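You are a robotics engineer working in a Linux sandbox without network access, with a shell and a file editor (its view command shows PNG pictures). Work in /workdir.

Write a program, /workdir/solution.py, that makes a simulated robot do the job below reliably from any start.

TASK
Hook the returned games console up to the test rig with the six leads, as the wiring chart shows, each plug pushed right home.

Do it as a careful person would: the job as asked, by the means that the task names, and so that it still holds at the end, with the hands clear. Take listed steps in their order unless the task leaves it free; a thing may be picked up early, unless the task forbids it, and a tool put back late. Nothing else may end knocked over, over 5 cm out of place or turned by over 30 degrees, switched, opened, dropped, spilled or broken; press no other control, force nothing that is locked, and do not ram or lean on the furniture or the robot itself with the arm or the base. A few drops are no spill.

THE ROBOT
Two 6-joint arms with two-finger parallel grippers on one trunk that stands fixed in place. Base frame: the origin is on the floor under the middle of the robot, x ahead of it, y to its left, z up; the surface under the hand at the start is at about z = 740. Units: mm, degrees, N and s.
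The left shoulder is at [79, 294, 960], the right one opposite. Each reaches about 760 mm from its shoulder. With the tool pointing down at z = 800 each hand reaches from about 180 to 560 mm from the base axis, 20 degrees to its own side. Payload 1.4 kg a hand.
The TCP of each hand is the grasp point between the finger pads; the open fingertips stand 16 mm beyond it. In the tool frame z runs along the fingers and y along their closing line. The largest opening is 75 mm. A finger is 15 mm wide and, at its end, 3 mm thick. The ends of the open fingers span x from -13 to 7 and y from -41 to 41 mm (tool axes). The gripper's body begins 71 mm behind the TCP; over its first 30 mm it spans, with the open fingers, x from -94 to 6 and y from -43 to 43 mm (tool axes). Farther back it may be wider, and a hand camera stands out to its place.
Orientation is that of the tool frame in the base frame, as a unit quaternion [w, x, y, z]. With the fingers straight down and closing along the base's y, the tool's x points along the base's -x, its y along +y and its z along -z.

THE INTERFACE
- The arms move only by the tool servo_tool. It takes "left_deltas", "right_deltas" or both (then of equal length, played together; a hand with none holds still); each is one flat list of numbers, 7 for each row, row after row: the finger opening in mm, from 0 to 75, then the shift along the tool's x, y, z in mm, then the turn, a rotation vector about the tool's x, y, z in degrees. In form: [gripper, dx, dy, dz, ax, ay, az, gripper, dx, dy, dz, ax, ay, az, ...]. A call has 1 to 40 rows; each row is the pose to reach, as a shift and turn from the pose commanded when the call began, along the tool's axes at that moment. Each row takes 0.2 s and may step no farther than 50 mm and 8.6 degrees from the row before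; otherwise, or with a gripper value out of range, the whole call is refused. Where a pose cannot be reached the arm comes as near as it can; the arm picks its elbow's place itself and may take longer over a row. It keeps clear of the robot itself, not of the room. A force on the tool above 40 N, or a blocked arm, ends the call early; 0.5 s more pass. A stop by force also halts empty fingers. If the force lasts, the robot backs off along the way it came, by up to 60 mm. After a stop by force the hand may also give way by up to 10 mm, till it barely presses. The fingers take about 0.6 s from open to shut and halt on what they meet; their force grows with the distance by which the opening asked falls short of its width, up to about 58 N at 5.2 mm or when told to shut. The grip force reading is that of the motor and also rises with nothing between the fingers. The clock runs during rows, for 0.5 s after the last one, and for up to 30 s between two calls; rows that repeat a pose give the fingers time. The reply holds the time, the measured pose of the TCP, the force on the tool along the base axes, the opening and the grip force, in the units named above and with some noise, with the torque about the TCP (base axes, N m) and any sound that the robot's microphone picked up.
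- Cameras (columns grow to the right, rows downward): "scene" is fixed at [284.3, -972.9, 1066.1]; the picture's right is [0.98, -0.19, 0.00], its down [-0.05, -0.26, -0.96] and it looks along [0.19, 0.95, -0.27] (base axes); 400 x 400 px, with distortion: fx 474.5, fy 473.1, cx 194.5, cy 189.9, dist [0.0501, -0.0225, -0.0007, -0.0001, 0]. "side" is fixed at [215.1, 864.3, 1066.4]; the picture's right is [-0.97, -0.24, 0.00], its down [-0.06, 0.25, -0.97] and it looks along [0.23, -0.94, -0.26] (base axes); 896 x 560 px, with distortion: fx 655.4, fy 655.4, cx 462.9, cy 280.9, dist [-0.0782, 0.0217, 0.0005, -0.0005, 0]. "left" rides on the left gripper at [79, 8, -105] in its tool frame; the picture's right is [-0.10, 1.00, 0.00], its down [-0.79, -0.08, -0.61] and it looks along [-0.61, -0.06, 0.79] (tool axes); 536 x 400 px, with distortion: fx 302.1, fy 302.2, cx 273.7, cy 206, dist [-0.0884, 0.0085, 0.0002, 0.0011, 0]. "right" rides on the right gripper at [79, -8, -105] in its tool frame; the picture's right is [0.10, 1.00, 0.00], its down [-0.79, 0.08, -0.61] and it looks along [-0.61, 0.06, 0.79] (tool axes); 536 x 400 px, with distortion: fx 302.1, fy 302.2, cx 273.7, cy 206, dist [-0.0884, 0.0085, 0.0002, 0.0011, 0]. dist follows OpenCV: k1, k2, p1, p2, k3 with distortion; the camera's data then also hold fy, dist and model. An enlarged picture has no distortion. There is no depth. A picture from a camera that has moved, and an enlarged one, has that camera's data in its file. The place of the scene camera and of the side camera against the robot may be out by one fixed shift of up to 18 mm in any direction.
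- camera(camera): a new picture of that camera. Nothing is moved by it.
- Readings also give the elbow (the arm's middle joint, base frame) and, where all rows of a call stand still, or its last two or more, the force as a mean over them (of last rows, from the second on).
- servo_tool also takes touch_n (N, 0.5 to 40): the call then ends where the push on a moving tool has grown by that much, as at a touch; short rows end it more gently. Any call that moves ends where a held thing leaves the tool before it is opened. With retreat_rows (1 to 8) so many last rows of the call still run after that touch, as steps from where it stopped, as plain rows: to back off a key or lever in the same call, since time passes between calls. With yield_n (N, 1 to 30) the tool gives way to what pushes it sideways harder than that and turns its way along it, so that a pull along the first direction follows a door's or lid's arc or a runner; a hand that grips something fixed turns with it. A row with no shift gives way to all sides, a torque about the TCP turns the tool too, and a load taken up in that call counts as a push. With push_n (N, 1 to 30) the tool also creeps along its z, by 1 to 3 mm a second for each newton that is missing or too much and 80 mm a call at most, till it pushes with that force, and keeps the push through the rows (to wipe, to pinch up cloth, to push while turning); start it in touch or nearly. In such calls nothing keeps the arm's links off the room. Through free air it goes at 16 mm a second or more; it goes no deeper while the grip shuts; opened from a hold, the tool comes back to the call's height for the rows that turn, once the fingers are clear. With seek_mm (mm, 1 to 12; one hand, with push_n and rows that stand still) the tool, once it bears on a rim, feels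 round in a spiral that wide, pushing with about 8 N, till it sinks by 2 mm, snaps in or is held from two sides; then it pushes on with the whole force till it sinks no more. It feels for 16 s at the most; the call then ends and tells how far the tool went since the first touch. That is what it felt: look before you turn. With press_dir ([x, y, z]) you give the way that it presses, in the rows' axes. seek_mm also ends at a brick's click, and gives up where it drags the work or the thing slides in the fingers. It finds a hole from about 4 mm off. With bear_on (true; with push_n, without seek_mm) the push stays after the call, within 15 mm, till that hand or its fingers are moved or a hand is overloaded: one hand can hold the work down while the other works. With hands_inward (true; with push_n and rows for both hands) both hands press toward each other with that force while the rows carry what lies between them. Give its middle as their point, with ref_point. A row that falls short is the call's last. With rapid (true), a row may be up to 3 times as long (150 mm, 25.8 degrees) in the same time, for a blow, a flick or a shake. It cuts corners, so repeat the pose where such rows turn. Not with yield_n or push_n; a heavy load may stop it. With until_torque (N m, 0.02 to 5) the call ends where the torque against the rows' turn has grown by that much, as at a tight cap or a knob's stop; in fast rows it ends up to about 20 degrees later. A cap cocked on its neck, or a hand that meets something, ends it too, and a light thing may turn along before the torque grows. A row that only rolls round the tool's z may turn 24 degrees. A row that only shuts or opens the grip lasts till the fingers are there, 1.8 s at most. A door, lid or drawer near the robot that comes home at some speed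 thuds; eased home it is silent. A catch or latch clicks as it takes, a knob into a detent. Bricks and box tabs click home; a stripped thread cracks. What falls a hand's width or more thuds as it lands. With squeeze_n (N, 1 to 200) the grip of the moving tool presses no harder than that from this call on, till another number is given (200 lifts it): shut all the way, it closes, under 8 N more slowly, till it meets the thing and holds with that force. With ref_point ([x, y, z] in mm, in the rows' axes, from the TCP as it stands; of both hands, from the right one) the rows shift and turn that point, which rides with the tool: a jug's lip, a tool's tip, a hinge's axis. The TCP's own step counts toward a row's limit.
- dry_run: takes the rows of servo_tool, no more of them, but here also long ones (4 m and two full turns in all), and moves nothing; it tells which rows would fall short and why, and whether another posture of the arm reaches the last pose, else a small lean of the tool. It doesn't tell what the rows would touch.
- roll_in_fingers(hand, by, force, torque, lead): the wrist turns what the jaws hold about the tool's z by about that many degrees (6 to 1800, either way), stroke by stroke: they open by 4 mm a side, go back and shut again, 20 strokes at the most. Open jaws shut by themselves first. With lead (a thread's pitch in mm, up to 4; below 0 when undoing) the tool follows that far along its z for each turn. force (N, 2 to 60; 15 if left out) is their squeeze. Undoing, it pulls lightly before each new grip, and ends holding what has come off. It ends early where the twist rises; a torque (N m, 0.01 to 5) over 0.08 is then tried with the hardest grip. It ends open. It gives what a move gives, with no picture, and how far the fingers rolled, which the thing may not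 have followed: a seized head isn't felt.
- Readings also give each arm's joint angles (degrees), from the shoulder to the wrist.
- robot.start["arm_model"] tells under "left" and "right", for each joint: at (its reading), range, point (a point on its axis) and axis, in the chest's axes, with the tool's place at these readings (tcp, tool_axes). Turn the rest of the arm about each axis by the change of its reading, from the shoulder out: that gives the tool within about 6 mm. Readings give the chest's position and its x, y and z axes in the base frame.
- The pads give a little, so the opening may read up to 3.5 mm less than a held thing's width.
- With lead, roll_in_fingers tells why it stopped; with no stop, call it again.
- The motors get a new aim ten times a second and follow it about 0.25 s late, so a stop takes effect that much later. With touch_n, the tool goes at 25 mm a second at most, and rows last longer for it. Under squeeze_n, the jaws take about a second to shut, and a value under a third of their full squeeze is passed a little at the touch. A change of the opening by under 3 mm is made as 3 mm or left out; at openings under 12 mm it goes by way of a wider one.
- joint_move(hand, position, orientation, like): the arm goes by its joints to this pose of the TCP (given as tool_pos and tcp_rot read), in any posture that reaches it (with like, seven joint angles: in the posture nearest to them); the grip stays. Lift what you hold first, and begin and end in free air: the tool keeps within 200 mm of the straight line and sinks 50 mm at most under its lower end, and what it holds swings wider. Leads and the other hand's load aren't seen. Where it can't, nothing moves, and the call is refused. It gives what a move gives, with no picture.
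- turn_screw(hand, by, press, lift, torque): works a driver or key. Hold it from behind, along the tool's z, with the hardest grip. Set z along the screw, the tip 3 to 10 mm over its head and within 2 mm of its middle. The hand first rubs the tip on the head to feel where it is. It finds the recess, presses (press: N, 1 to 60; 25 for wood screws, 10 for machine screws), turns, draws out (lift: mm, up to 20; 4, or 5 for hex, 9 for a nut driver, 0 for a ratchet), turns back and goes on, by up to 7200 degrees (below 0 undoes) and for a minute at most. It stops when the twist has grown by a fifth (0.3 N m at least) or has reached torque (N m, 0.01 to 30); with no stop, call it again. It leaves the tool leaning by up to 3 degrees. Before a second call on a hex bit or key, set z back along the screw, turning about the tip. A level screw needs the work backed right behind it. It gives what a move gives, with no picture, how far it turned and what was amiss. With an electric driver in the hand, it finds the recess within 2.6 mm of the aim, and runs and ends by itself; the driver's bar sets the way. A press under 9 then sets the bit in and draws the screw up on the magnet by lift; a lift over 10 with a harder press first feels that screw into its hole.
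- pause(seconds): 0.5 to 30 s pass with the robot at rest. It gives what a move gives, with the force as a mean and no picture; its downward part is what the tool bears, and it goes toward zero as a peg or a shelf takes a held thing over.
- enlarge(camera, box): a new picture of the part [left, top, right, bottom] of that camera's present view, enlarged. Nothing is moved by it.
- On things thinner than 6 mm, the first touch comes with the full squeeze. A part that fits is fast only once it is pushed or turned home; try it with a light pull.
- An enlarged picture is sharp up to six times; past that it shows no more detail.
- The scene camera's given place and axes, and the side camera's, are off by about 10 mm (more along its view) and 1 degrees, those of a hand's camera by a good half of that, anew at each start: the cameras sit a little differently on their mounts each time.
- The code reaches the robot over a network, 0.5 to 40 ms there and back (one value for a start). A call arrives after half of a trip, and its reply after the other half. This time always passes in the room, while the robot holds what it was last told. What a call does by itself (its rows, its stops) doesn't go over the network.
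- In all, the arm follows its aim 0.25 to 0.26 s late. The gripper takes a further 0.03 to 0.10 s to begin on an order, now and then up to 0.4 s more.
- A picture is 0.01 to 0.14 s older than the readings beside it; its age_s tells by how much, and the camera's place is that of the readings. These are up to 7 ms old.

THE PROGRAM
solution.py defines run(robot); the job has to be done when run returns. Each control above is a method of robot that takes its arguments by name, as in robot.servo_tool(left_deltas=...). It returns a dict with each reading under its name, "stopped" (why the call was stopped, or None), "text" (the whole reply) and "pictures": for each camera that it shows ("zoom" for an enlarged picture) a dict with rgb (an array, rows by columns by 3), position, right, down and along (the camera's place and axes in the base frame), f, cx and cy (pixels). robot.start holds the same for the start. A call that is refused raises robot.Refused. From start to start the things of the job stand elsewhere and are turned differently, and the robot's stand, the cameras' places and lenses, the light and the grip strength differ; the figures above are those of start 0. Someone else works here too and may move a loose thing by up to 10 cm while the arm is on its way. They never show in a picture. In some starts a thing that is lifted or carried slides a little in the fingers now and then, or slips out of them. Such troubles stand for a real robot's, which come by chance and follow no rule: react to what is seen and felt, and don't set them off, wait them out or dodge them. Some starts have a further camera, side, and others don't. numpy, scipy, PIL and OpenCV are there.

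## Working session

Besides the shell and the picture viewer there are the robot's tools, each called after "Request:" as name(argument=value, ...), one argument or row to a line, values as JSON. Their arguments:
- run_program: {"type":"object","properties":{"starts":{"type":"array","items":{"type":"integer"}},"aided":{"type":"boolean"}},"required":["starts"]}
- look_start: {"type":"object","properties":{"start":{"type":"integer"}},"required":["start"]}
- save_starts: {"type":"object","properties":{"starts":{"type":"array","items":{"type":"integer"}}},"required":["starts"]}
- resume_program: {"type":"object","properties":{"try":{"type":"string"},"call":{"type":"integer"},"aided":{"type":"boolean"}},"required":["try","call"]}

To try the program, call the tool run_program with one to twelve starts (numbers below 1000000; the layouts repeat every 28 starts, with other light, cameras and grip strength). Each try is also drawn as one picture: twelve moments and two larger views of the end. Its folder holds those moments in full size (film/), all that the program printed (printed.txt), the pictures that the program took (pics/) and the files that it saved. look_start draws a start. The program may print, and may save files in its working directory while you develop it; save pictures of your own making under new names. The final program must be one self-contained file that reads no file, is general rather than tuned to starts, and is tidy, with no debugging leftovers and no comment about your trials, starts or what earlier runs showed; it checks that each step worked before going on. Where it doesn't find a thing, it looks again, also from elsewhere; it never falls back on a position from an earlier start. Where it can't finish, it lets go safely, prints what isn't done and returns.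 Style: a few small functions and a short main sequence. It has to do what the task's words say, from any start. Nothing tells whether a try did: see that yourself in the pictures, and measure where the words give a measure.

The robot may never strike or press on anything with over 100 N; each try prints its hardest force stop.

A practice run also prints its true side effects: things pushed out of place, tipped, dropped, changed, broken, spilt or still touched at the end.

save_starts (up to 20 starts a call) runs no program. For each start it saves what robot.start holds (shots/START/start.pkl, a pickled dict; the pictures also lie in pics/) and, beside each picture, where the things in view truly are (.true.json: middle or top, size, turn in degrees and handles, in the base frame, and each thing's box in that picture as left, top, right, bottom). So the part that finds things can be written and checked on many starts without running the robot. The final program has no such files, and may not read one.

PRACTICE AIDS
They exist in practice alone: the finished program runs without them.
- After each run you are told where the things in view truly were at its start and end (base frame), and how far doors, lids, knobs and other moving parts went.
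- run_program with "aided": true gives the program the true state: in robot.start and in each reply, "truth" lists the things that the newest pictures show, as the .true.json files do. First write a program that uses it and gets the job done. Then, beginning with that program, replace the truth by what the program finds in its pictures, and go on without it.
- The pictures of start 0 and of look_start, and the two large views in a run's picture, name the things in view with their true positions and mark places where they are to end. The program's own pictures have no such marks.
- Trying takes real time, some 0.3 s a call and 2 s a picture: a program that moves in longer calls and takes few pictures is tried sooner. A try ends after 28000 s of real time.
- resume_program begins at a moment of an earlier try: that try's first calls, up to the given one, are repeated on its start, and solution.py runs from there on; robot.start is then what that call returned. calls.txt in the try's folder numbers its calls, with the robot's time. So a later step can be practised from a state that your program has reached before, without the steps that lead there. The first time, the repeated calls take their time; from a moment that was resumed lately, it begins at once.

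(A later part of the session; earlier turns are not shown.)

```bash
cd /workdir; cat src/a_head.py src/b_view.py src/c_face.py
```

```text
"""Wire the games console to the test rig with the six leads.

Lengths are in mm, angles in degrees, poses are 4 x 4 matrices.  A plug's frame has its origin in the middle of the
body's front, x toward the tip and z up.  A socket's frame has its origin on the box's face, x into the box, z up.
"""
import itertools
from collections import namedtuple

import cv2
import numpy as np
from PIL import Image, ImageDraw, ImageFont
from scipy.spatial.transform import Rotation

Lead = namedtuple("Lead", "name hand body tip hole cable")
Socket = namedtuple("Socket", "face y lead label light_label")

# body: length, width, height; tip: its length; hole: width and height, or a diameter; cable: its length
BLACK = Lead("black", "left", (32, 13, 13), 10, (7.0,), 370)
RED = Lead("red", "left", (34, 21, 12), 9, (15.6, 6.1), 366)
GREEN = Lead("green", "left", (28, 12, 12), 14, (4.9,), 288)
WHITE = Lead("white", "right", (32, 17, 10), 9, (13.8, 6.2), 280)
BLUE = Lead("blue", "right", (32, 17, 10), 9, (13.8, 6.2), 370)
YELLOW = Lead("yellow", "right", (30, 15, 14), 14, (13.5, 9.6), 375)
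LEADS = (BLACK, RED, GREEN, WHITE, BLUE, YELLOW)

# The wiring chart, with each socket's place along the console's face or along the row of the rig's boxes.
SOCKETS = (
    Socket("console", 115, BLACK, "DC IN", False), Socket("rig", 412, BLACK, "DC OUT", True),
    Socket("console", 69, RED, "VIDEO", False), Socket("rig", 307.2, RED, "VIDEO IN", True),
    Socket("console", 23, GREEN, "AUDIO", False), Socket("rig", 232, GREEN, "AUDIO IN", True),
    Socket("console", -23, WHITE, "USB 1", False), Socket("rig", -210.2, WHITE, "DRIVE", False),
    Socket("console", -69, BLUE, "USB 2", False), Socket("rig", -310, BLUE, "STICK", True),
    Socket("console", -115, YELLOW, "NET", False), Socket("rig", -412, YELLOW, "NET IN", True),
)
LETTER_WIDTH = {" ": 3.26, "I": 3.26, "1": 6.55, "2": 6.55, "T": 7.2, "E": 7.85, "S": 7.85, "V": 7.85, "O": 9.15}
BENCH = 740
SOCKET_HEIGHT = 34


# ---------------------------------------------------------------- geometry

def pose(shift=(0, 0, 0), turn=(0, 0, 0)):
    T = np.eye(4)
    T[:3, :3] = Rotation.from_rotvec(np.radians(turn)).as_matrix()
    T[:3, 3] = shift
    return T


def offset(A, B):
    """The shift and turn that lead from pose A to pose B, in A's axes."""
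    D = np.linalg.solve(A, B)
    return np.r_[D[:3, 3], np.degrees(Rotation.from_matrix(D[:3, :3]).as_rotvec())]


def moved(T, step):
    return T @ pose(step[:3], step[3:])


def apply(T, points):
    return np.asarray(points, float) @ T[:3, :3].T + T[:3, 3]


def unit(v):
    return v / (np.linalg.norm(v, axis=-1, keepdims=True) + 1e-12)


def heading(T):
    return np.degrees(np.arctan2(T[1, 0], T[0, 0]))


def grid(us, vs):
    return np.meshgrid(np.asarray(us, float), np.asarray(vs, float))


# ---------------------------------------------------------------- pictures

class View:
    """A picture with its camera, and a mask of what hides the scene in it."""

    def __init__(self, picture, eye_shift=(0, 0, 0)):
        self.rgb = cv2.GaussianBlur(picture["rgb"].astype(np.float32), (0, 0), 0.6)
        self.eye = np.asarray(picture["position"], float) + eye_shift
        self.axes = Rotation.from_matrix(np.array([picture[k] for k in ("right", "down", "along")]).T).as_matrix()
        self.focus = np.array([picture["f"], picture.get("fy", picture["f"])])
        self.centre = np.array([picture["cx"], picture["cy"]])
        self.dist = np.asarray(picture.get("dist", np.zeros(5)), float)
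        self.clear = np.ones(self.rgb.shape[:2], np.uint8)

    def pixel(self, points):
        d = (points - self.eye) @ self.axes
        x, y = np.moveaxis(np.clip(d[..., :2] / np.maximum(d[..., 2:], 1), -1.8, 1.8), -1, 0)
        k1, k2, p1, p2, _ = self.dist
        r2 = x * x + y * y
        k = 1 + k1 * r2 + k2 * r2 * r2
        bent = [x * k + 2 * p1 * x * y + p2 * (r2 + 2 * x * x), y * k + 2 * p2 * x * y + p1 * (r2 + 2 * y * y)]
        return np.stack(bent, -1) * self.focus + self.centre

    def scale(self, point):
        """Pixels to the millimetre at that point."""
        return self.focus[0] / ((point - self.eye) @ self.axes[:, 2])

    def sample(self, pixels):
        """The colours at these pixels, and whether each is a clear sight of the scene."""
        u, v = pixels[..., 0].astype(np.float32), pixels[..., 1].astype(np.float32)
        return (cv2.remap(self.rgb, u, v, cv2.INTER_LINEAR, borderMode=cv2.BORDER_REPLICATE),
                cv2.remap(self.clear, u, v, cv2.INTER_NEAREST) > 0)

    def hide(self, corners):
        """Mask the convex solid with these corners."""
        cv2.fillConvexPoly(self.clear, cv2.convexHull(np.round(self.pixel(corners)).astype(np.int32)), 0)


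def solve_pose(view, start, prior, spread, points, pixels, normals, noise):
    """The pose near the prior at which each model point lies on its pixel, as measured along its normal."""
    def misses(x):
        return ((view.pixel(apply(moved(prior, x), points)) - pixels) * normals).sum(1) / noise

    x = offset(prior, start)
    for width in (30, 10, 5, 3, 2, 2):
        r = misses(x)
        J = np.array([misses(x + 0.01 * e) - r for e in np.eye(6)]).T / 0.01
        weighted = J.T / (1 + (r / width) ** 2)
        x = x - np.linalg.solve(weighted @ J + np.diag(np.power(spread, -2.0)), weighted @ r + x / np.square(spread))
    return moved(prior, x), np.abs(misses(x))


# ---------------------------------------------------------------- the boxes' faces

def draw_socket(socket):
    """How a socket looks with its label and plate: 10 pixels to the mm, the hole at column 400 and row 300."""
    tile = np.full((700, 800), 190 if socket.face == "console" else 80 if socket.light_label else 150, np.uint8)
    if socket.face == "rig":
        tile[300 - 124:300 + 125, 400 - 191:400 + 192] = 200
    half = np.round(np.array(socket.lead.hole) * 5).astype(int)
    if len(half) == 1:
        cv2.circle(tile, (400, 300), int(half[0]), 60, -1)
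    else:
        tile[300 - half[1]:301 + half[1], 400 - half[0]:401 + half[0]] = 60
    ink = Image.new("L", tile.shape[::-1])
    widths = [10 * LETTER_WIDTH.get(letter, 8.5) for letter in socket.label]
    for letter, left, width in zip(socket.label, 397 - sum(widths) / 2 + np.cumsum([0] + widths), widths):
        ImageDraw.Draw(ink).text((left + width / 2, 541), letter, 255, ImageFont.load_default(110), "ms", stroke_width=3)
    return np.float32(tile + np.asarray(ink) / 255 * ((200.0 if socket.light_label else 50.0) - tile))


TILES = {socket: draw_socket(socket) for socket in SOCKETS}


def marks(socket):
    """Patches by which a socket is known, as (y, z, half width, half height) from its hole."""
    half = sum(LETTER_WIDTH.get(letter, 8.5) for letter in socket.label) / 2
    found = [(0, 0, socket.lead.hole[0] / 2 + 3, socket.lead.hole[-1] / 2 + 3)]
    found += [(y, -20, 9, 6) for y in np.linspace(7 - half, half - 7, int(half / 7) + 1)]
    if socket.face == "rig":
        found += [(17 * i, 10 * k, 6, 5) for i in (-1, 1) for k in (-1, 1)]
    return found


def masked_match(image, seen, patch):
    """The correlation of a patch with the seen part of an image at each shift."""
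    def slide(a, b):
        return cv2.matchTemplate(a, b, cv2.TM_CCORR)

    m = seen.astype(np.float32)
    image, patch, ones = (image - image.mean()) * m, patch - patch.mean(), np.ones_like(patch)
    n = slide(m, ones) + 1e-3
    a, b = slide(image, ones), slide(m, patch)
    image_spread = np.maximum(slide(image * image, ones) - a * a / n, 0) + 2 * n
    patch_spread = np.maximum(slide(m, patch * patch) - b * b / n, 1e-3)
    enough = (n > 0.55 * patch.size) & (patch_spread > 0.55 * (patch * patch).sum())
    return np.where(enough, (slide(image, patch) - a * b / n) / np.sqrt(image_spread * patch_spread), -1)


def match_mark(view, face, socket, mark, reach, step):
    """Where on the face's supposed plane a mark is seen: (its own y and z, the seen y and z, likeness), or None."""
    def ticks(middle, half):
        return middle - step * np.arange(-round(half / step), round(half / step) + 1)

    y, z, wide, high = mark
    ys, zs = grid(ticks(socket.y + y, wide + reach), ticks(z, high + reach))
    colours, seen = view.sample(view.pixel(apply(face, np.stack([0 * ys, ys, zs], -1))))
    if seen.sum() * step ** 2 < 2 * wide * high:
        return None
    us, vs = grid(400 - 10 * ticks(y, wide), 300 - 10 * ticks(z, high))
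    blur = 10 * max(0.9 / view.scale(apply(face, [0, socket.y, 0])), 0.6 * step)
    patch = cv2.remap(cv2.GaussianBlur(TILES[socket], (0, 0), min(abs(blur), 15)), np.float32(us), np.float32(vs), 1)
    score = masked_match(cv2.GaussianBlur(colours[..., 1], (0, 0), 0.5), seen, patch)
    row, col = np.unravel_index(score.argmax(), score.shape)
    near = score[row - 1:row + 2, col - 1:col + 2]
    if score[row, col] < 0.62 or near.shape != (3, 3) or near.min() < 0:
        return None
    peak = [0.5 * (a - c) / (a - 2 * b + c - 1e-9) for a, b, c in (near[1], near[:, 1])]
    shift = step * (np.array(score.shape[::-1]) // 2 - (col, row) - peak)
    return socket.y + y, z, socket.y + y + shift[0], z + shift[1], score[row, col]


def agreeing(matches, slack):
    """The best set of matches that one shift, with a slight turn and scale, explains."""
    own, seen = matches[:, 0] + 1j * matches[:, 1], matches[:, 2] + 1j * matches[:, 3]
    apart, seen_apart = own - own[:, None], seen - seen[:, None]
    stretch = (seen_apart + 1e-6) / (apart + 1e-6)
    fits = abs(stretch[..., None] * apart[:, None] - seen_apart[:, None]) < slack + 0.02 * abs(apart[:, None])
    fits = (fits & (abs(stretch - 1) < 0.08 * slack)[..., None]).reshape(-1, len(own))
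    return matches[fits[(fits @ (matches[:, 4] - 0.5)).argmax()]]


def fit_face(view, name, prior, spread, reach):
    """The pose of the console's or the rig's face, within reach of the prior, and the marks on which it rests."""
    face = prior
    for reach, step in ((reach, 0.6), (min(reach, 6), 0.5), (2, 0.3)):
        found = [match_mark(view, face, socket, mark, reach, step)
                 for socket in SOCKETS if socket.face == name for mark in marks(socket)]
        found = np.array([match for match in found if match]).reshape(-1, 5)
        if len(found) == 0:
            return prior, found
        used = agreeing(found, 3 * step)
        own, seen = np.c_[-0.5 * (used[:, 1] == 0), used[:, :2]], np.c_[np.zeros(len(used)), used[:, 2:4]]
        pixels = view.pixel(apply(face, seen))
        noise = view.scale(apply(face, own.mean(0))) * step * np.where(used[:, 1] == -20, 0.8, 0.35)
        face, misses = solve_pose(view, face, prior, spread, own.repeat(2, 0), pixels.repeat(2, 0),
                                  np.tile(np.eye(2), (len(used), 1)), noise.repeat(2))
        used = used[misses.reshape(-1, 2).max(1) < 4]
    return face, used
```

```bash
cd /workdir; cat src/d_plug.py src/d_spot.py
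```

```text
# ---------------------------------------------------------------- plugs

ROUNDING = 1.5  # of a body's edges
RIM = 0.2  # the shaded rim by which a body looks smaller than it is


def corners(low, high):
    return np.array(list(itertools.product(*zip(low, high))), float)


def body_corners(lead, margin=0.0, tip=0.0, boot=0.0):
    length, width, height = lead.body
    high = np.array([tip, width / 2, height / 2]) + margin
    return corners(np.array([-length - boot, -width / 2, -height / 2]) - margin, high)


def silhouette(view, plug, solid, rounding):
    """Points round a box with rounded edges as the view sees it, with their outward normals, in the plug's frame."""
    ring = solid[cv2.convexHull(np.float32(view.pixel(apply(plug, solid))), returnPoints=False).ravel()]
    sides, sight = np.roll(ring, -1, 0) - ring, apply(np.linalg.inv(plug), view.eye) - ring
    outward = unit(np.cross(sides, sight))
    outward *= np.sign((outward * (ring - solid.mean(0))).sum(1))[:, None]
    points, normals = [], []
    for start, side, normal, before, ray in zip(ring, sides, outward, np.roll(outward, 1, 0), sight):
        shares = np.linspace(0, 1, int(np.clip(np.linalg.norm(np.cross(side, unit(ray))), 2, 14)))
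        points += [start] + [start + share * side for share in shares]
        normals += [unit(normal + before)] + [normal] * len(shares)
    return np.array(points) + rounding * np.array(normals), np.array(normals)


def outline(view, lead, plug):
    """The part of the body's silhouette that the cable's boot doesn't hide."""
    points, normals = silhouette(view, plug, body_corners(lead, -ROUNDING), ROUNDING - RIM)
    boot = apply(plug, np.outer(np.arange(1, 16), [-1, 0, 0]) + [-lead.body[0], 0, 0])
    apart = np.linalg.norm(view.pixel(apply(plug, points))[:, None] - view.pixel(boot), axis=2).min(1)
    free = apart > 4 * view.scale(boot[0])
    return points[free], normals[free]


def tip_outline(view, lead, plug):
    """The part of the tip's silhouette that the body doesn't hide."""
    half = np.array([lead.hole[0], lead.hole[-1]]) / 2 - 1.3
    points, normals = silhouette(view, plug, corners((0, *-half), (lead.tip - 0.5, *half)), 0.5)
    body = cv2.convexHull(np.float32(view.pixel(apply(plug, body_corners(lead, 0.5)))))
    free = [cv2.pointPolygonTest(body, pixel.tolist(), False) < 0 for pixel in view.pixel(apply(plug, points))]
    return points[free], normals[free]


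def likeness(rgb, lead, bench):
    """From 0 to 1, how much these colours are like the lead's; bench is the colour of the lit bench."""
    r, g, b = np.moveaxis(np.log((rgb + 6) / (bench + 6)), -1, 0)
    tint = np.maximum(np.maximum(r, g), b) - np.minimum(np.minimum(r, g), b)
    grey = np.clip(2 - tint / 0.2, 0, 1)
    return np.clip({"red": (r - g - 0.5 * abs(g - b)) / 0.5, "green": (g - np.maximum(r, b)) / 0.25,
                    "blue": (np.minimum(b - r, 2 * (b - g))) / 0.5, "yellow": (np.minimum(r, g) - b - 0.1) / 0.6,
                    "black": grey * (-g - 0.45) / 0.45, "white": grey * (g - 0.03) / 0.25}[lead.name], 0, 1)


def edge_strengths(view, lead, bench, pixels, normals, steps):
    """How much like the plug's border the picture is at each of the steps along each normal."""
    spots = pixels[:, None] + steps[:, None] * normals[:, None]
    (inner, seen), (outer, seen_too) = (view.sample(spots + 1.2 * k * normals[:, None]) for k in (-1, 1))
    change = np.linalg.norm((inner - outer) / (inner + outer + 30), axis=-1)
    drop = likeness(inner, lead, bench) - likeness(outer, lead, bench)
    return change, np.tanh(change / 0.08) * (0.6 + drop) * (seen & seen_too)


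def fit_plug(view, lead, prior, spread, tries, bench):
    """The pose of a plug in a view and the share of its outline that is seen there.

    Of the tries, each a step from the prior, those whose outlines lie best on the picture's edges are refined.
    """
    def projected(plug, points, normals):
        pixels = view.pixel(apply(plug, points))
        return pixels, unit(view.pixel(apply(plug, points + 0.1 * normals)) - pixels)

    def support(plug, shape, slack):
        if len(shape[0]) == 0:
            return 0.0, 0.0
        steps = np.linspace(-slack, slack, 5) * scale
        change, strength = edge_strengths(view, lead, bench, *projected(plug, *shape), steps)
        return np.tanh(change / 0.08).max(1).mean(), strength.max(1).mean()

    def score(plug, body, tip, slack):
        strain = np.square(offset(prior, plug) / spread).sum()
        return support(plug, body, slack)[1] + 0.015 * len(tip[0]) ** 0.8 * support(plug, tip, 0.7)[0] - 0.012 * strain

    def refined(plug):
        for reach in (1.6, 1.0, 0.6, 0.5):
            points, normals = outline(view, lead, plug)
            pixels, normals = projected(plug, points, normals)
            steps = np.arange(-1, 1, 0.5 / max(reach * scale, 2.5)) * max(reach * scale, 2.5)
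            change, strength = edge_strengths(view, lead, bench, pixels, normals, steps)
            best = (strength * np.sqrt(change) * (1 - 0.4 * (steps / steps[0]) ** 2)).argmax(1)
            at = np.arange(len(best)), best
            weight = np.maximum(change - 0.6 * change[at][:, None], 0) * (abs(steps - steps[best][:, None]) < 2)
            pixels = pixels + normals * (weight @ steps / (weight.sum(1) + 1e-9))[:, None]
            good = strength[at] > 0.15
            plug, misses = solve_pose(view, plug, prior, np.divide(spread, 3), points[good], pixels[good],
                                      normals[good], max(0.15 * scale, 0.4))
        seen = max(view.sample(pixels[None])[1].sum(), 0.4 * len(pixels))
        share = np.minimum(strength[at][good] / 0.6, 1)[misses < 2].sum() / seen
        return score(plug, outline(view, lead, plug), tip_outline(view, lead, plug), 0.25), plug, share

    scale = view.scale(prior[:3, 3])
    shapes = outline(view, lead, prior), tip_outline(view, lead, prior)
    scores = np.array([score(moved(prior, step), *shapes, 0.7) for step in tries])
    fits = []
    while len(fits) < 5 and scores.max() > -9:
        step = tries[scores.argmax()]
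        fits.append(refined(moved(prior, step)))
        scores[np.linalg.norm((tries - step) * (1, 1, 1, 0, 0.4, 0.3), axis=1) < 3.2] = -9
    return max(fits, key=lambda fit: fit[0])[1:]


def spot_plugs(view, lead):
    """The places on the bench that look like a plug of this lead with its cable behind it, as (score, pose)."""
    def along(us, vs):
        """The likeness on these lines of each try, as an array of tries by us by vs."""
        spots = np.complex64(tries[:, None, None] + ways[:, None, None] * np.add.outer(us, 1j * np.array(vs)) / step)
        flat = spots.reshape(len(tries), -1)
        return cv2.remap(like, flat.real.copy(), flat.imag.copy(), cv2.INTER_LINEAR).reshape(spots.shape)

    step, (length, width, height) = 1.5, lead.body
    xs, ys = grid(np.arange(150, 600, step), view.eye[1] + np.arange(-260, 260, step))
    points = np.stack([xs, ys, np.full_like(xs, BENCH + height / 2)], -1)
    colours, seen = view.sample(view.pixel(points))
    colours[~seen] = np.median(colours[seen], 0)
    like = np.float32(likeness(colours, lead, np.float32(cv2.medianBlur(np.uint8(colours), 41))) * seen)
    blobs = cv2.GaussianBlur(like, (0, 0), 4 / step) - cv2.GaussianBlur(like, (0, 0), 14 / step)
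    found = []
    for row, col in np.argwhere((blobs > 0.15) & (blobs == cv2.dilate(blobs, np.ones((19, 19))))):
        shifts = np.add.outer(np.arange(-10, 11, 2) + length / 2, [-2j, 0, 2j]).ravel()
        ways = np.repeat(np.exp(1j * np.radians(np.arange(0, 360, 5))), len(shifts))
        tries = col + 1j * row + ways * np.resize(shifts, len(ways)) / step
        lengthwise = np.linspace(2 - length, -2, 10)
        body = along(lengthwise, [2 - width / 2, 0, width / 2 - 2]).mean(1).min(1)
        sides = along(lengthwise, [-width / 2 - 8, width / 2 + 8]).mean(1).max(1)
        ahead = along(np.arange(lead.tip + 7, lead.tip + 20, 3), [-3, 0, 3]).max(2).mean(1)
        rear = along(-length - np.arange(8, 32, 3), [-9, -3, -1.5, 0, 1.5, 3, 9])
        shoulders = rear[..., [0, -1]].max(2).mean(1)
        cable = rear[..., 1:-1].max(2).mean(1) - shoulders
        scores = (body - np.max([sides, ahead, shoulders], 0)) * (0.5 + 0.5 * np.clip(2 * cable, 0, 1)) + 0.1 * cable
        k = scores.argmax()
        plug = pose(points[0, 0] + step * np.array([tries[k].real, tries[k].imag, 0]), (0, 0, np.angle(ways[k], True)))
        if scores[k] > 0.25 and view.sample(view.pixel(apply(plug, body_corners(lead, 1, 6, 10)))[None])[1].all():
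            found.append((scores[k], plug))
    return sorted(found, key=lambda spot: -spot[0])
```

```bash
cd /workdir; cat src/e_hand.py src/f_find.py
```

```text
# ---------------------------------------------------------------- arms

JOINTS = [0, 1, 3, 4, 5, 6]
FRICTION = np.array([0.22, 0.6, 0.5, 0.33, 0.3, 0.28])  # how far each joint trails its aim
STIFFNESS = np.array([80, 80, 80, 10, 10, 10])  # N m to the radian
FINGER = ((16, -7, 2.6), (0, -17, 5.2), (-16, -29, 9.2), (-52, -57, 23), (-71, -94, 25))  # z, front x, thickness
FINGER_BACK = 6.5
FINGERTIP = 16.5  # how far below the TCP the leaning fingers end
TILT = 25  # the fingers' forward lean on a plug, which keeps them off the boxes


def tool_at(point, yaw=0.0, tilt=0.0):
    return pose(point, (0, 0, yaw)) @ pose(turn=(0, 180 - tilt, 0))


def finger_pieces(opening, margin):
    """The corners of convex pieces that make up the fingers, in the tool's frame."""
    for side, ends in itertools.product((-1, 1), zip(FINGER, FINGER[1:])):
        yield np.array([(x, side * (opening / 2 + y), z + margin) for z, front, thick in ends
                        for x in (front - margin, FINGER_BACK + margin) for y in (-margin, thick + margin)])


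class Hand:
    """One arm with its gripper and camera.  Its poses are those that the motors read."""

    def __init__(self, robot, side):
        self.robot, self.side, self.sign = robot, side, 1 if side == "left" else -1
        self.model = {key: np.array(value, float) for key, value in robot.start["arm_model"][side].items()}
        self.chest = np.round(robot.start["chest position"])
        self.read(robot.start)
        self.aim, self.grip, self.lag, self.drive = self.tool, 75, np.zeros(6), np.zeros(6)
        self.mount, self.eye_shift, self.lens = None, np.zeros(3), View(robot.start["pictures"][side])
        self.bench, self.faces = None, {}

    def read(self, reply):
        w, x, y, z = reply[self.side + "_tcp_rot"]
        self.tool = pose(reply[self.side + "_tool_pos"], np.degrees(Rotation.from_quat([x, y, z, w]).as_rotvec()))
        self.force = np.array(reply[self.side + "_wrist_force"])
        self.opening = reply[self.side + "_width"]
        self.joints = np.array(reply[self.side + "_joint angles"])[JOINTS]
        self.reply = reply

    def forward(self, joints):
        """The tool's pose at these joint angles, and how it shifts and turns for a degree of each."""
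        T, axes, pivots = pose(self.chest), [], []
        for k, angle in zip(JOINTS, joints):
            axis, pivot = unit(self.model["axis"][k]), self.model["point"][k]
            axes.append(T[:3, :3] @ axis)
            pivots.append(apply(T, pivot))
            T = T @ pose(pivot, axis * (angle - self.model["at"][k])) @ pose(-pivot)
        T = T @ pose(self.model["tcp"], np.degrees(Rotation.from_matrix(self.model["tool_axes"].T).as_rotvec()))
        return T, np.c_[np.radians(np.cross(axes, T[:3, 3] - pivots)), axes].T

    def inverse(self, tool):
        joints = self.joints.copy()
        for _ in range(30):
            T, J = self.forward(joints)
            step = np.linalg.lstsq(J, (offset(T, tool).reshape(2, 3) @ T[:3, :3].T).ravel(), rcond=None)[0]
            joints += step * min(1, 20 / (abs(step).max() + 1e-9))
            if abs(step).max() < 1e-3:
                break
        return joints

    def jump(self, tool):
        """Go by the joints, in free air."""
        x, y, z, w = Rotation.from_matrix(tool[:3, :3]).as_quat().tolist()
        self.read(self.robot.joint_move(hand=self.side, position=tool[:3, 3].tolist(), orientation=[w, x, y, z]))
        self.aim = tool

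    def send(self, *aims, speed=150, grip=None, wait=0, **options):
        """Lead the arm's aim through these poses, or pairs of a pose and a speed.  Tells if nothing stopped it."""
        self.grip = self.grip if grip is None else grip
        path = [self.aim]
        for aim, pace in (aim if isinstance(aim, tuple) else (aim, speed) for aim in aims):
            start, step = path[-1], offset(path[-1], aim)
            rows = int(max(np.linalg.norm(step[:3]) / (0.2 * pace), np.linalg.norm(step[3:]) / 8)) + 1
            path += [moved(start, step * (k + 1) / rows) for k in range(rows)]
        path = path[1:] + path[-1:] * wait
        for first in range(0, len(path), 40):
            part = path[first:first + 40]
            rows = [float(value) for aim in part for value in (self.grip, *offset(self.aim, aim))]
            self.read(self.robot.servo_tool(**{self.side + "_deltas": rows}, **options))
            if self.reply["stopped"] or "out of reach" in self.reply["text"]:
                say('  STOP', self.reply['stopped'], [l for l in self.reply['text'].split('\n') if 'out of reach' in l])  # DEV
                self.aim = self.tool
                return False
            self.aim = part[-1]
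        return True

    def can_reach(self, tool):
        joints, (low, high) = self.inverse(tool), self.model["range"][JOINTS].T
        there = abs(offset(self.forward(joints)[0], tool)).max() < 1
        return there and joints[2] < high[2] - 15 and (joints > low + 3).all() and (joints < high - 3).all()

    def line_up(self, tool, way, within, tries=4):
        """Come to rest at a pose with each joint's friction already taken up for going on along the way."""
        goal = self.inverse(tool)
        run_up = goal - self.inverse(pose(-5 * np.asarray(way)) @ tool)
        drive = np.sign(run_up) * FRICTION
        run_up = np.sign(run_up) * np.maximum(abs(run_up), 2 * FRICTION + 0.2)
        self.lag, self.drive = self.lag - self.drive + drive, drive
        for _ in range(tries):
            self.send(self.forward(goal + self.lag - run_up)[0], (self.forward(goal + self.lag)[0], 20), speed=100)
            self.lag += np.clip(goal - self.inverse(self.tool), -1.5, 1.5)
            say('   line', offset(tool, self.tool))  # DEV
            if np.linalg.norm(self.tool[:3, 3] - tool[:3, 3]) < within:
                break

    def aim_for(self, tool, push=(0, 0, 0), point=(0, 0, 0)):
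        """The aim that brings the lined-up tool to a pose, and makes a point of it push there with a force."""
        joints = self.inverse(tool)
        wrench = np.r_[push, np.cross(tool[:3, :3] @ point, push) * np.radians(1)]
        torque = np.degrees(self.forward(joints)[1].T @ wrench) / 1000
        return self.forward(joints + self.lag + np.degrees(torque / STIFFNESS))[0]

    def relax(self):
        """Stop pushing on what the tool holds or touches."""
        self.send(self.forward(self.inverse(self.tool) + self.lag - self.drive)[0])

    def view(self, picture):
        """A picture of this hand's camera, with the fingers masked."""
        view = View(picture)
        camera = pose(view.eye)
        camera[:3, :3] = view.axes
        if self.mount is None:
            self.mount = np.linalg.solve(self.tool, camera)
        view.tool = camera @ np.linalg.inv(self.mount)
        view.eye = view.eye + view.tool[:3, :3] @ self.eye_shift
        for piece in (*finger_pieces(self.opening, 0.6), corners((-94, -62, -85), (9, 62, -58))):
            view.hide(apply(view.tool, piece))
        return view

    def look(self, at=None, span=0):
        """The camera's whole view, or an enlarged one that reaches span mm to each side of a point."""
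        if at is None:
            return self.view(self.robot.camera(camera=self.side)["pictures"][self.side])
        camera = self.tool @ self.mount
        self.lens.eye, self.lens.axes = camera[:3, 3] + self.tool[:3, :3] @ self.eye_shift, camera[:3, :3]
        size = np.array(self.lens.rgb.shape[1::-1])
        half = size / 2 * np.clip(2 * span * self.lens.scale(at) / size[0], 1 / 6, 0.98)
        middle = np.clip(self.lens.pixel(at), half, size - half)
        box = np.round(np.r_[middle - half, middle + half]).astype(int).tolist()
        return self.view(self.robot.enlarge(camera=self.side, box=box)["pictures"]["zoom"])

    def find_fingertips(self, views):
        """Learn where the camera sits against the open fingers, from views in which only they stay the same."""
        slopes, angles = grid(np.arange(-0.42, 0.42, 0.001), np.radians(np.arange(24, 40, 0.05)))
        rays = np.stack([-np.sin(angles), slopes, np.cos(angles)], -1)
        image = np.max([v.sample(v.pixel(v.eye + 99 * rays @ v.tool[:3, :3].T))[0].mean(2) for v in views], 0)
        dark = image < (np.median(image) + np.percentile(image, 2)) / 2
        tips = []
        for columns in (slopes[0] < 0, slopes[0] >= 0):
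            _, parts = cv2.connectedComponents(np.uint8(dark & columns))
            finger = parts == np.bincount(parts[-1][parts[-1] > 0]).argmax()
            row = np.argmax(finger.sum(1) > 6) + 20
            tips.append((angles[row, 0], slopes[row][finger[row]].mean()))
        angle, slope = np.mean(tips, 0)
        distance = (self.opening + 2.9) / (tips[1][1] - tips[0][1])
        eye = (FINGER_BACK, 0, 11.3) - distance * np.array([-np.sin(angle), slope, np.cos(angle)])
        self.eye_shift = eye - self.mount[:3, 3]
        self.bench = np.median(views[1].rgb[:150].reshape(-1, 3), 0)



# ---------------------------------------------------------------- finding things

def park(hand):
    hand.send(pose((0, 0, max(0, 860 - hand.aim[2, 3]))) @ hand.aim, tool_at((330, hand.sign * 480, 900)),
              speed=240, grip=75)


def look_from(hand, point, tilt):
    """A view with the open hand at a point, leaning forward by the tilt or as much more as the arm needs."""
    for tool in (tool_at(point, 0, tilt + more) for more in range(0, 30, 4)):
        if hand.can_reach(tool):
            hand.send(tool, speed=240, grip=75)
            break
    return hand.look()


def get_ready(hand):
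    """Learn how the camera sits against the fingers."""
    hand.jump(tool_at((380, hand.sign * 350, 880), 0, -5))
    hand.find_fingertips([look_from(hand, (380, hand.sign * y, 880), -5) for y in (330, 200, 70)])


def search_face(view, name, guess, shifts):
    """The best fit of a face near the guess or at one of the shifts along it."""
    best = guess, ()
    for shift in shifts:
        best = max(best, fit_face(view, name, guess @ pose((0, shift, 0)), (20, 40, 12, 4, 4, 5), 24),
                   key=lambda fit: len(fit[1]))
        if len(best[1]) >= 13:
            break
    return best


def find_face(hand, name, guess):
    """Where this hand finds the rig's or the console's face, or None."""
    for y, x in ((150, 420), (60, 410), (260, 410), (110, 380), (200, 440)):
        spot = guess[1, 3] + hand.sign * (y + 100 if name == "rig" else y - 110)
        view = look_from(hand, (x, spot, 835), 20)
        face, used = search_face(view, name, guess, (0, -35, 35, -70, 70, -105, 105, -140, 140))
        say(name, 'face', offset(np.eye(4), face), len(used))  # DEV
        if len(used) >= 12:
            middle = apply(face, (0, used[:, 0].mean(), 0))
            place = view.tool[:3, 3] + (middle - view.tool[:3, 3]) @ face[:3, :3]
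            return pose(place - (0, used[:, 0].mean(), 0))


def survey(hand, shift=0):
    """Views of the bench on this hand's side."""
    spots = ((310, 80, -10), (310, 265, -10), (310, 450, -10), (420, 450, 4), (420, 265, 4), (420, 80, 4))
    return [look_from(hand, (x + shift, hand.sign * y - 40 + 2 * shift, 915), tilt) for x, y, tilt in spots]


def loose_plugs(hand, views, lead, seated):
    """The likely places of the lead's loose plugs, the likeliest first."""
    found = []
    for score, plug in sorted((spot for view in views for spot in spot_plugs(view, lead)), key=lambda s: -s[0]):
        if any(np.linalg.norm(plug[:2, 3] - apply(hand.faces[s.face], (20, s.y, 0))[:2]) < 65 for s in seated
               if s.lead is lead) and abs(heading(plug)) < 30:
            continue
        same = [spot for spot in found if np.linalg.norm(spot[1][:3, 3] - plug[:3, 3]) < 50]
        if same:
            same[0][0] += 0.3 * score * (same[0][1][:3, 0] @ plug[:3, 0] > 0.8)
        else:
            found.append([score, plug])
    found.sort(key=lambda spot: -spot[0])
    say(lead.name, [(round(float(s), 2), *np.r_[p[:2, 3], heading(p)].astype(int).tolist()) for s, p in found[:4]])  # DEV
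    return [plug for _, plug in found]
```

```bash
cd /workdir; cat src/g_pick.py src/h_dock.py src/z_main.py
```

```text
# ---------------------------------------------------------------- picking up

def steps(xs=(0,), ys=(0,), zs=(0,), pitches=(0,), yaws=(0,)):
    return np.array(list(itertools.product(xs, ys, zs, (0,), pitches, yaws)), float)


def plan_hold(hand, lead, plug, opening):
    """The tool's pose on a lying plug, in the plug's frame, within the joints' range and clear of the boxes."""
    fingers = np.vstack([np.linspace(piece[:4], piece[4:], 8).reshape(-1, 3) for piece in finger_pieces(opening, 0)])
    best = None
    for lean, yaw, tilt in itertools.product((0, -6, 6, -12, 12, -18, 18), (0, -12, 12), (TILT, TILT + 10)):
        rise = FINGERTIP + opening / 2 * abs(np.sin(np.radians(lean))) / 2
        hold = pose((4 - lead.body[0], 0, -lead.body[2] / 2), (0, 0, yaw)) @ pose(turn=(lean, 0, 0))
        hold = hold @ tool_at((0, 0, rise), 0, tilt)
        low = apply(plug @ hold, fingers)
        low = low[(low[:, 2] < plug[2, 3] + 55) & (abs(low[:, 1] - hand.faces["rig"][1, 3]) < 470)]
        by_console = abs(low[:, 1] - hand.faces["console"][1, 3]) < 170
        room = np.where(by_console, hand.faces["console"][0, 3], hand.faces["rig"][0, 3]) - low[:, 0]
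        cost = abs(lean) + abs(yaw) + (tilt - TILT) + 3 * max(0, 5 - room.min(initial=5))
        if (best is None or cost < best[0]) and all(hand.can_reach(pose((0, 0, z)) @ plug @ hold) for z in (0, 60)):
            best = cost, hold, (lean, yaw, tilt, room.min(initial=99).round())
    say('  hold', best and best[2])  # DEV


def pick_up(hand, lead, plug):
    """Take the plug that lies about there.  Gives its pose in the tool's frame, or None."""
    length, width, height = lead.body
    opening, down = width + 16, (0, 0, -1)
    hold = plan_hold(hand, lead, plug, opening)
    if hold is None:
        return None
    hand.send(pose((0, 0, 90)) @ plug @ pose((-15, 0, 0)) @ hold, speed=240, grip=75)
    near = [spot for _, spot in spot_plugs(hand.look(), lead) if np.linalg.norm(spot[:3, 3] - plug[:3, 3]) < 90]
    if not near:
        return None
    plug = near[0]
    for rise, span, reach in ((None, 60, 6), (45, 48, 8), (18, 36, 6)):
        if rise:
            hold = plan_hold(hand, lead, plug, opening)
            if hold is None:
                return None
            hand.grip = opening if rise < 20 else opening + 14
            hand.line_up(pose((0, 0, rise)) @ plug @ hold, down, 2, 1 + (rise < 20))
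        shifts = np.arange(-reach, reach + 1, 2)
        seen, share = fit_plug(hand.look(apply(plug, (-length / 2, 0, 0)), span), lead, plug,
                               (reach + 3, reach + 3, reach, 3, 3, 6), steps(shifts, shifts, yaws=(-4, 0, 4)), hand.bench)
        say('  plug', offset(pose(), seen)[:3], offset(plug, seen), share)  # DEV
        if share < 0.35:
            return None
        plug = pose(seen[:3, 3], (0, 0, heading(seen)))
    for depth in (5, 9, 13):
        goal = pose((0, 0, -depth)) @ plug @ hold
        hand.send(hand.aim_for(goal), speed=30)
        say('  down', offset(plug, hand.tool)[:3] - hold[:3, 3])  # DEV
        if hand.tool[2, 3] > goal[2, 3] + 2.5:
            break
    held = np.linalg.solve(hand.tool, seen)
    hand.send(hand.aim, grip=0, wait=3)
    say('  width', hand.opening - width)  # DEV
    if not -3.5 < hand.opening - width < 1.2:
        hand.send(hand.aim, pose((0, 0, 60)) @ hand.aim, grip=opening)
        return None
    hand.send(pose((0, 0, 40)) @ hand.aim, speed=100)
    return between_pads(held, lead)


def between_pads(held, lead):
    """The pose to which the closing pads bring a plug."""
    middle, way = apply(held, (-lead.body[0] / 2, 0, 0)) * (1, 0, 1), unit(held[:3, 0] * (1, 0, 1))
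    return pose(middle + way * lead.body[0] / 2, (0, np.degrees(np.arctan2(-way[2], way[0])), 0))


def see_held(hand, lead, held, view):
    """The held plug's pose in the tool's frame as a view shows it, and the share of its outline that is seen."""
    view.clear[:] = 1
    shifts = np.arange(-4, 4.1, 1)
    plug, share = fit_plug(view, lead, view.tool @ held, (2, 0.7, 1, 1, 3, 1), steps(shifts, pitches=(-4, 0, 4)),
                           hand.bench)
    return np.linalg.solve(view.tool, plug), share


# ---------------------------------------------------------------- plugging in

class Dock:
    """A held plug before its socket.  Places are those of the plug's tip in the socket's frame.

    The motors read the tool's turn wrongly by some degrees.  The face's seen turn tells by how much, so turns are
    reckoned from it, while shifts go along the base's axes, to which the boxes stand square.
    """

    def __init__(self, hand, socket, held):
        self.hand, self.socket, self.lead, self.held = hand, socket, socket.lead, held
        self.origin, self.turn = apply(hand.faces[socket.face], (0, socket.y, 0)), np.eye(4)

    def tip(self):
        return self.held @ pose((self.lead.tip, 0, 0))

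    def tool_for(self, place, angles=(0, 0, 0)):
        square = pose(place, angles) @ np.linalg.inv(self.tip())
        tool = self.turn @ square
        tool[:3, 3] = self.origin + square[:3, 3]
        return tool

    def where(self):
        square = self.turn.T @ self.hand.tool
        square[:3, 3] = self.hand.tool[:3, 3] - self.origin
        return offset(np.eye(4), square @ self.tip())

    def see(self, reach, spread):
        """Look at the face again.  Tells whether it was found."""
        view = self.hand.look()
        view.hide(apply(view.tool @ self.held, body_corners(self.lead, 0.5)))
        at = view.tool[:3, 3]
        prior = pose(at) @ self.turn @ pose(self.origin - at - (0, self.socket.y, 0))
        face, used = fit_face(view, self.socket.face, prior, spread, reach)
        own = (abs(used[:, 0] - self.socket.y) < 25).sum()
        say('  face', offset(prior @ pose((0, self.socket.y, 0)), face @ pose((0, self.socket.y, 0))), len(used), own)  # DEV
        if len(used) < 6:
            return False
        self.turn[:3, :3] = face[:3, :3]
        self.origin = at + (apply(face, (0, self.socket.y, 0)) - at) @ face[:3, :3]
        return True

    def line_up(self, place, within=0.5, tries=4):
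        self.hand.line_up(self.tool_for(place), (1, 0, 0), within, tries)

    def aim(self, place, force=0.0):
        return self.hand.aim_for(self.tool_for(place), (force, 0, 0), self.tip()[:3, 3])

    def rescale(self, depth):
        """Slide the supposed plug along the camera's line of sight, which no picture would show, by this depth."""
        sight = self.tip()[:3, 3] - self.hand.mount[:3, 3] - self.hand.eye_shift
        self.held = pose(sight * depth / (sight @ self.held[:3, 0])) @ self.held


def carry(hand, dock):
    """Bring the lifted plug before its socket, turning it only when well off the boxes."""
    ahead = dock.tool_for((-60, 0, 14))
    away = pose((min(0, ahead[0, 3] - hand.aim[0, 3]), 0, 0)) @ hand.aim
    hand.send(away, ahead, speed=150)


def plug_in(hand, socket, held):
    lead = socket.lead
    dock = Dock(hand, socket, held)
    seen, share = see_held(hand, lead, held, hand.look(apply(hand.tool @ held, (-14, 0, 0)), 28))
    say('  held', offset(np.linalg.inv(tool_at((4 - lead.body[0], 0, FINGERTIP - lead.body[2] / 2), 0, TILT)), held), offset(held, seen), share)
    carry(hand, dock)
    dock.line_up((-35, 0, 28), 3, 1)
    if not dock.see(24, (15, 15, 12, 4, 4, 5)):
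        return False
    dock.line_up((-16, 0, 16), 2, 2)
    dock.see(8, (6, 6, 6, 2, 2, 2))
    dock.line_up((-9, 0, 0), 1)
    dock.see(4, (3, 3, 3, 1.5, 1.5, 1.5))
    seen, share = see_held(hand, lead, held, hand.look(apply(hand.tool @ held, (-8, 0, 0)), 30))
    say('  held', offset(held, seen), share, 'w', hand.opening - lead.body[1])
    say('  at', dock.where(), truth_near(hand, lead))
    dock.line_up((-9, 0, 7), 1)
    if abs(dock.where()[:3] - (-9, 0, 7)).max() > 5: return False
    hand.send(dock.aim((6, 0, 7), 2), speed=15, wait=1)
    say('  touch', dock.where(), hand.force)
    dock.see(4, (3, 3, 3, 1.5, 1.5, 1.5))
    say('  TOUCH', lead.name, dock.where(), truth_near(hand, lead))
    dock.rescale(-dock.where()[0])
    hand.send(dock.aim((-12, 0, 7)), speed=60)
    for y, z in ((0, 0), (0, -1.2), (0, 1.2), (1.2, 0), (-1.2, 0), (0, -2.4), (0, 2.4)):
        dock.line_up((-8, y, z))
        dock.see(4, (2, 2, 2, 1, 1, 1))
        if np.hypot(*(dock.where()[1:3] - (y, z))) > 0.5:
            dock.line_up((-8, y, z))
        say('  at', dock.where(), truth_near(hand, lead))
        hand.send(dock.aim((lead.tip, y, z)), speed=15, wait=1)
        say('  peck', dock.where(), hand.force, hand.reply.get('heard'))
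        hand.send(dock.aim((lead.tip, y, z), 4), speed=30, wait=1)
        say('  PECK', (y, z), dock.where(), hand.force, hand.reply.get('heard'))
        if dock.where()[0] > 3.5:
            break
        hand.send(dock.aim((-12, y, z)), speed=60)
    else:
        return False
    for force in (10, 16, 22, 28, 34):
        home = (lead.tip, y, z)
        ramp = [dock.aim(home, f) for f in np.linspace(4, force, 5)]
        hand.send(*ramp[1:], ramp[-1], ramp[-1], *ramp[::-1], speed=200)
        say('  push', force, dock.where(), hand.force, hand.reply.get('heard'), hand.reply['stopped'])
        if hand.reply.get("heard"):
            break
    snapped = bool(hand.reply.get("heard"))
    hand.relax()
    dock.see(12, (10, 5, 3, 1, 1, 3))
    say('  HOME', lead.name, snapped, force, dock.where(), truth_near(hand, lead))
    if not snapped:
        hand.send(dock.aim((-15, y, z)), speed=60)
    return snapped


def truth_near(hand, lead):
    found = plugs_true(hand.robot.last, lead.name)
    return [np.r_[c, (y + 180) % 360 - 180, t or 0] for c, y, t in found if np.linalg.norm(c - hand.tool[:3, 3]) < 60]


def let_go(hand, lead):
    hand.send(hand.aim, grip=lead.body[1] + 10, wait=2)
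    hand.send(pose((-10, 0, 30)) @ hand.aim, pose((-30, 0, 80)) @ hand.aim, speed=100)


def run(robot):
    hands = {side: Hand(robot, side) for side in ("left", "right")}
    guess, places, seated = pose((535, -60, BENCH + SOCKET_HEIGHT)), {}, []
    for hand in hands.values():
        get_ready(hand)
        guess = hand.faces["rig"] = find_face(hand, "rig", guess)
        hand.faces["console"] = find_face(hand, "console", guess @ pose((-10, 0, 0)))
        views = survey(hand)
        for lead in LEADS:
            if lead.hand == hand.side:
                places[lead] = sorted(loose_plugs(hand, views, lead, seated)[:2], key=lambda p: p[1, 3] * hand.sign)
        park(hand)
    for lead in sorted(places, key=lambda lead: -max(p[0, 3] for p in places[lead])):
        hand = hands[lead.hand]
        jobs = list(zip([s for s in SOCKETS if s.lead is lead], places[lead], places[lead][::-1]))
        jobs.sort(key=lambda job: -np.linalg.norm(apply(hand.faces[job[0].face], (-60, job[0].y, 0)) - job[2][:3, 3]))
        for k, (socket, plug, _) in enumerate(jobs):
            say('==', lead.name, socket.label)
            held = None
            for attempt in range(2):
                if k or attempt:
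                    view = look_from(hand, (np.clip(plug[0, 3] - 25, 290, 440), plug[1, 3], 880), -4)
                    found = [p for p in loose_plugs(hand, [view], lead, seated) if np.linalg.norm(p[:3, 3] - plug[:3, 3]) < 200]
                    if not found:
                        continue
                    plug = found[0]
                held = pick_up(hand, lead, plug)
                if held is not None:
                    break
            if held is None:
                say('FAILED pick'); break
            if not plug_in(hand, socket, held):
                say('FAILED plug'); hand.send(pose((-60, 0, -20)) @ hand.aim); let_go(hand, lead); break
            seated.append(socket)
            let_go(hand, lead)
        park(hand)
    say('seated', len(seated))
```

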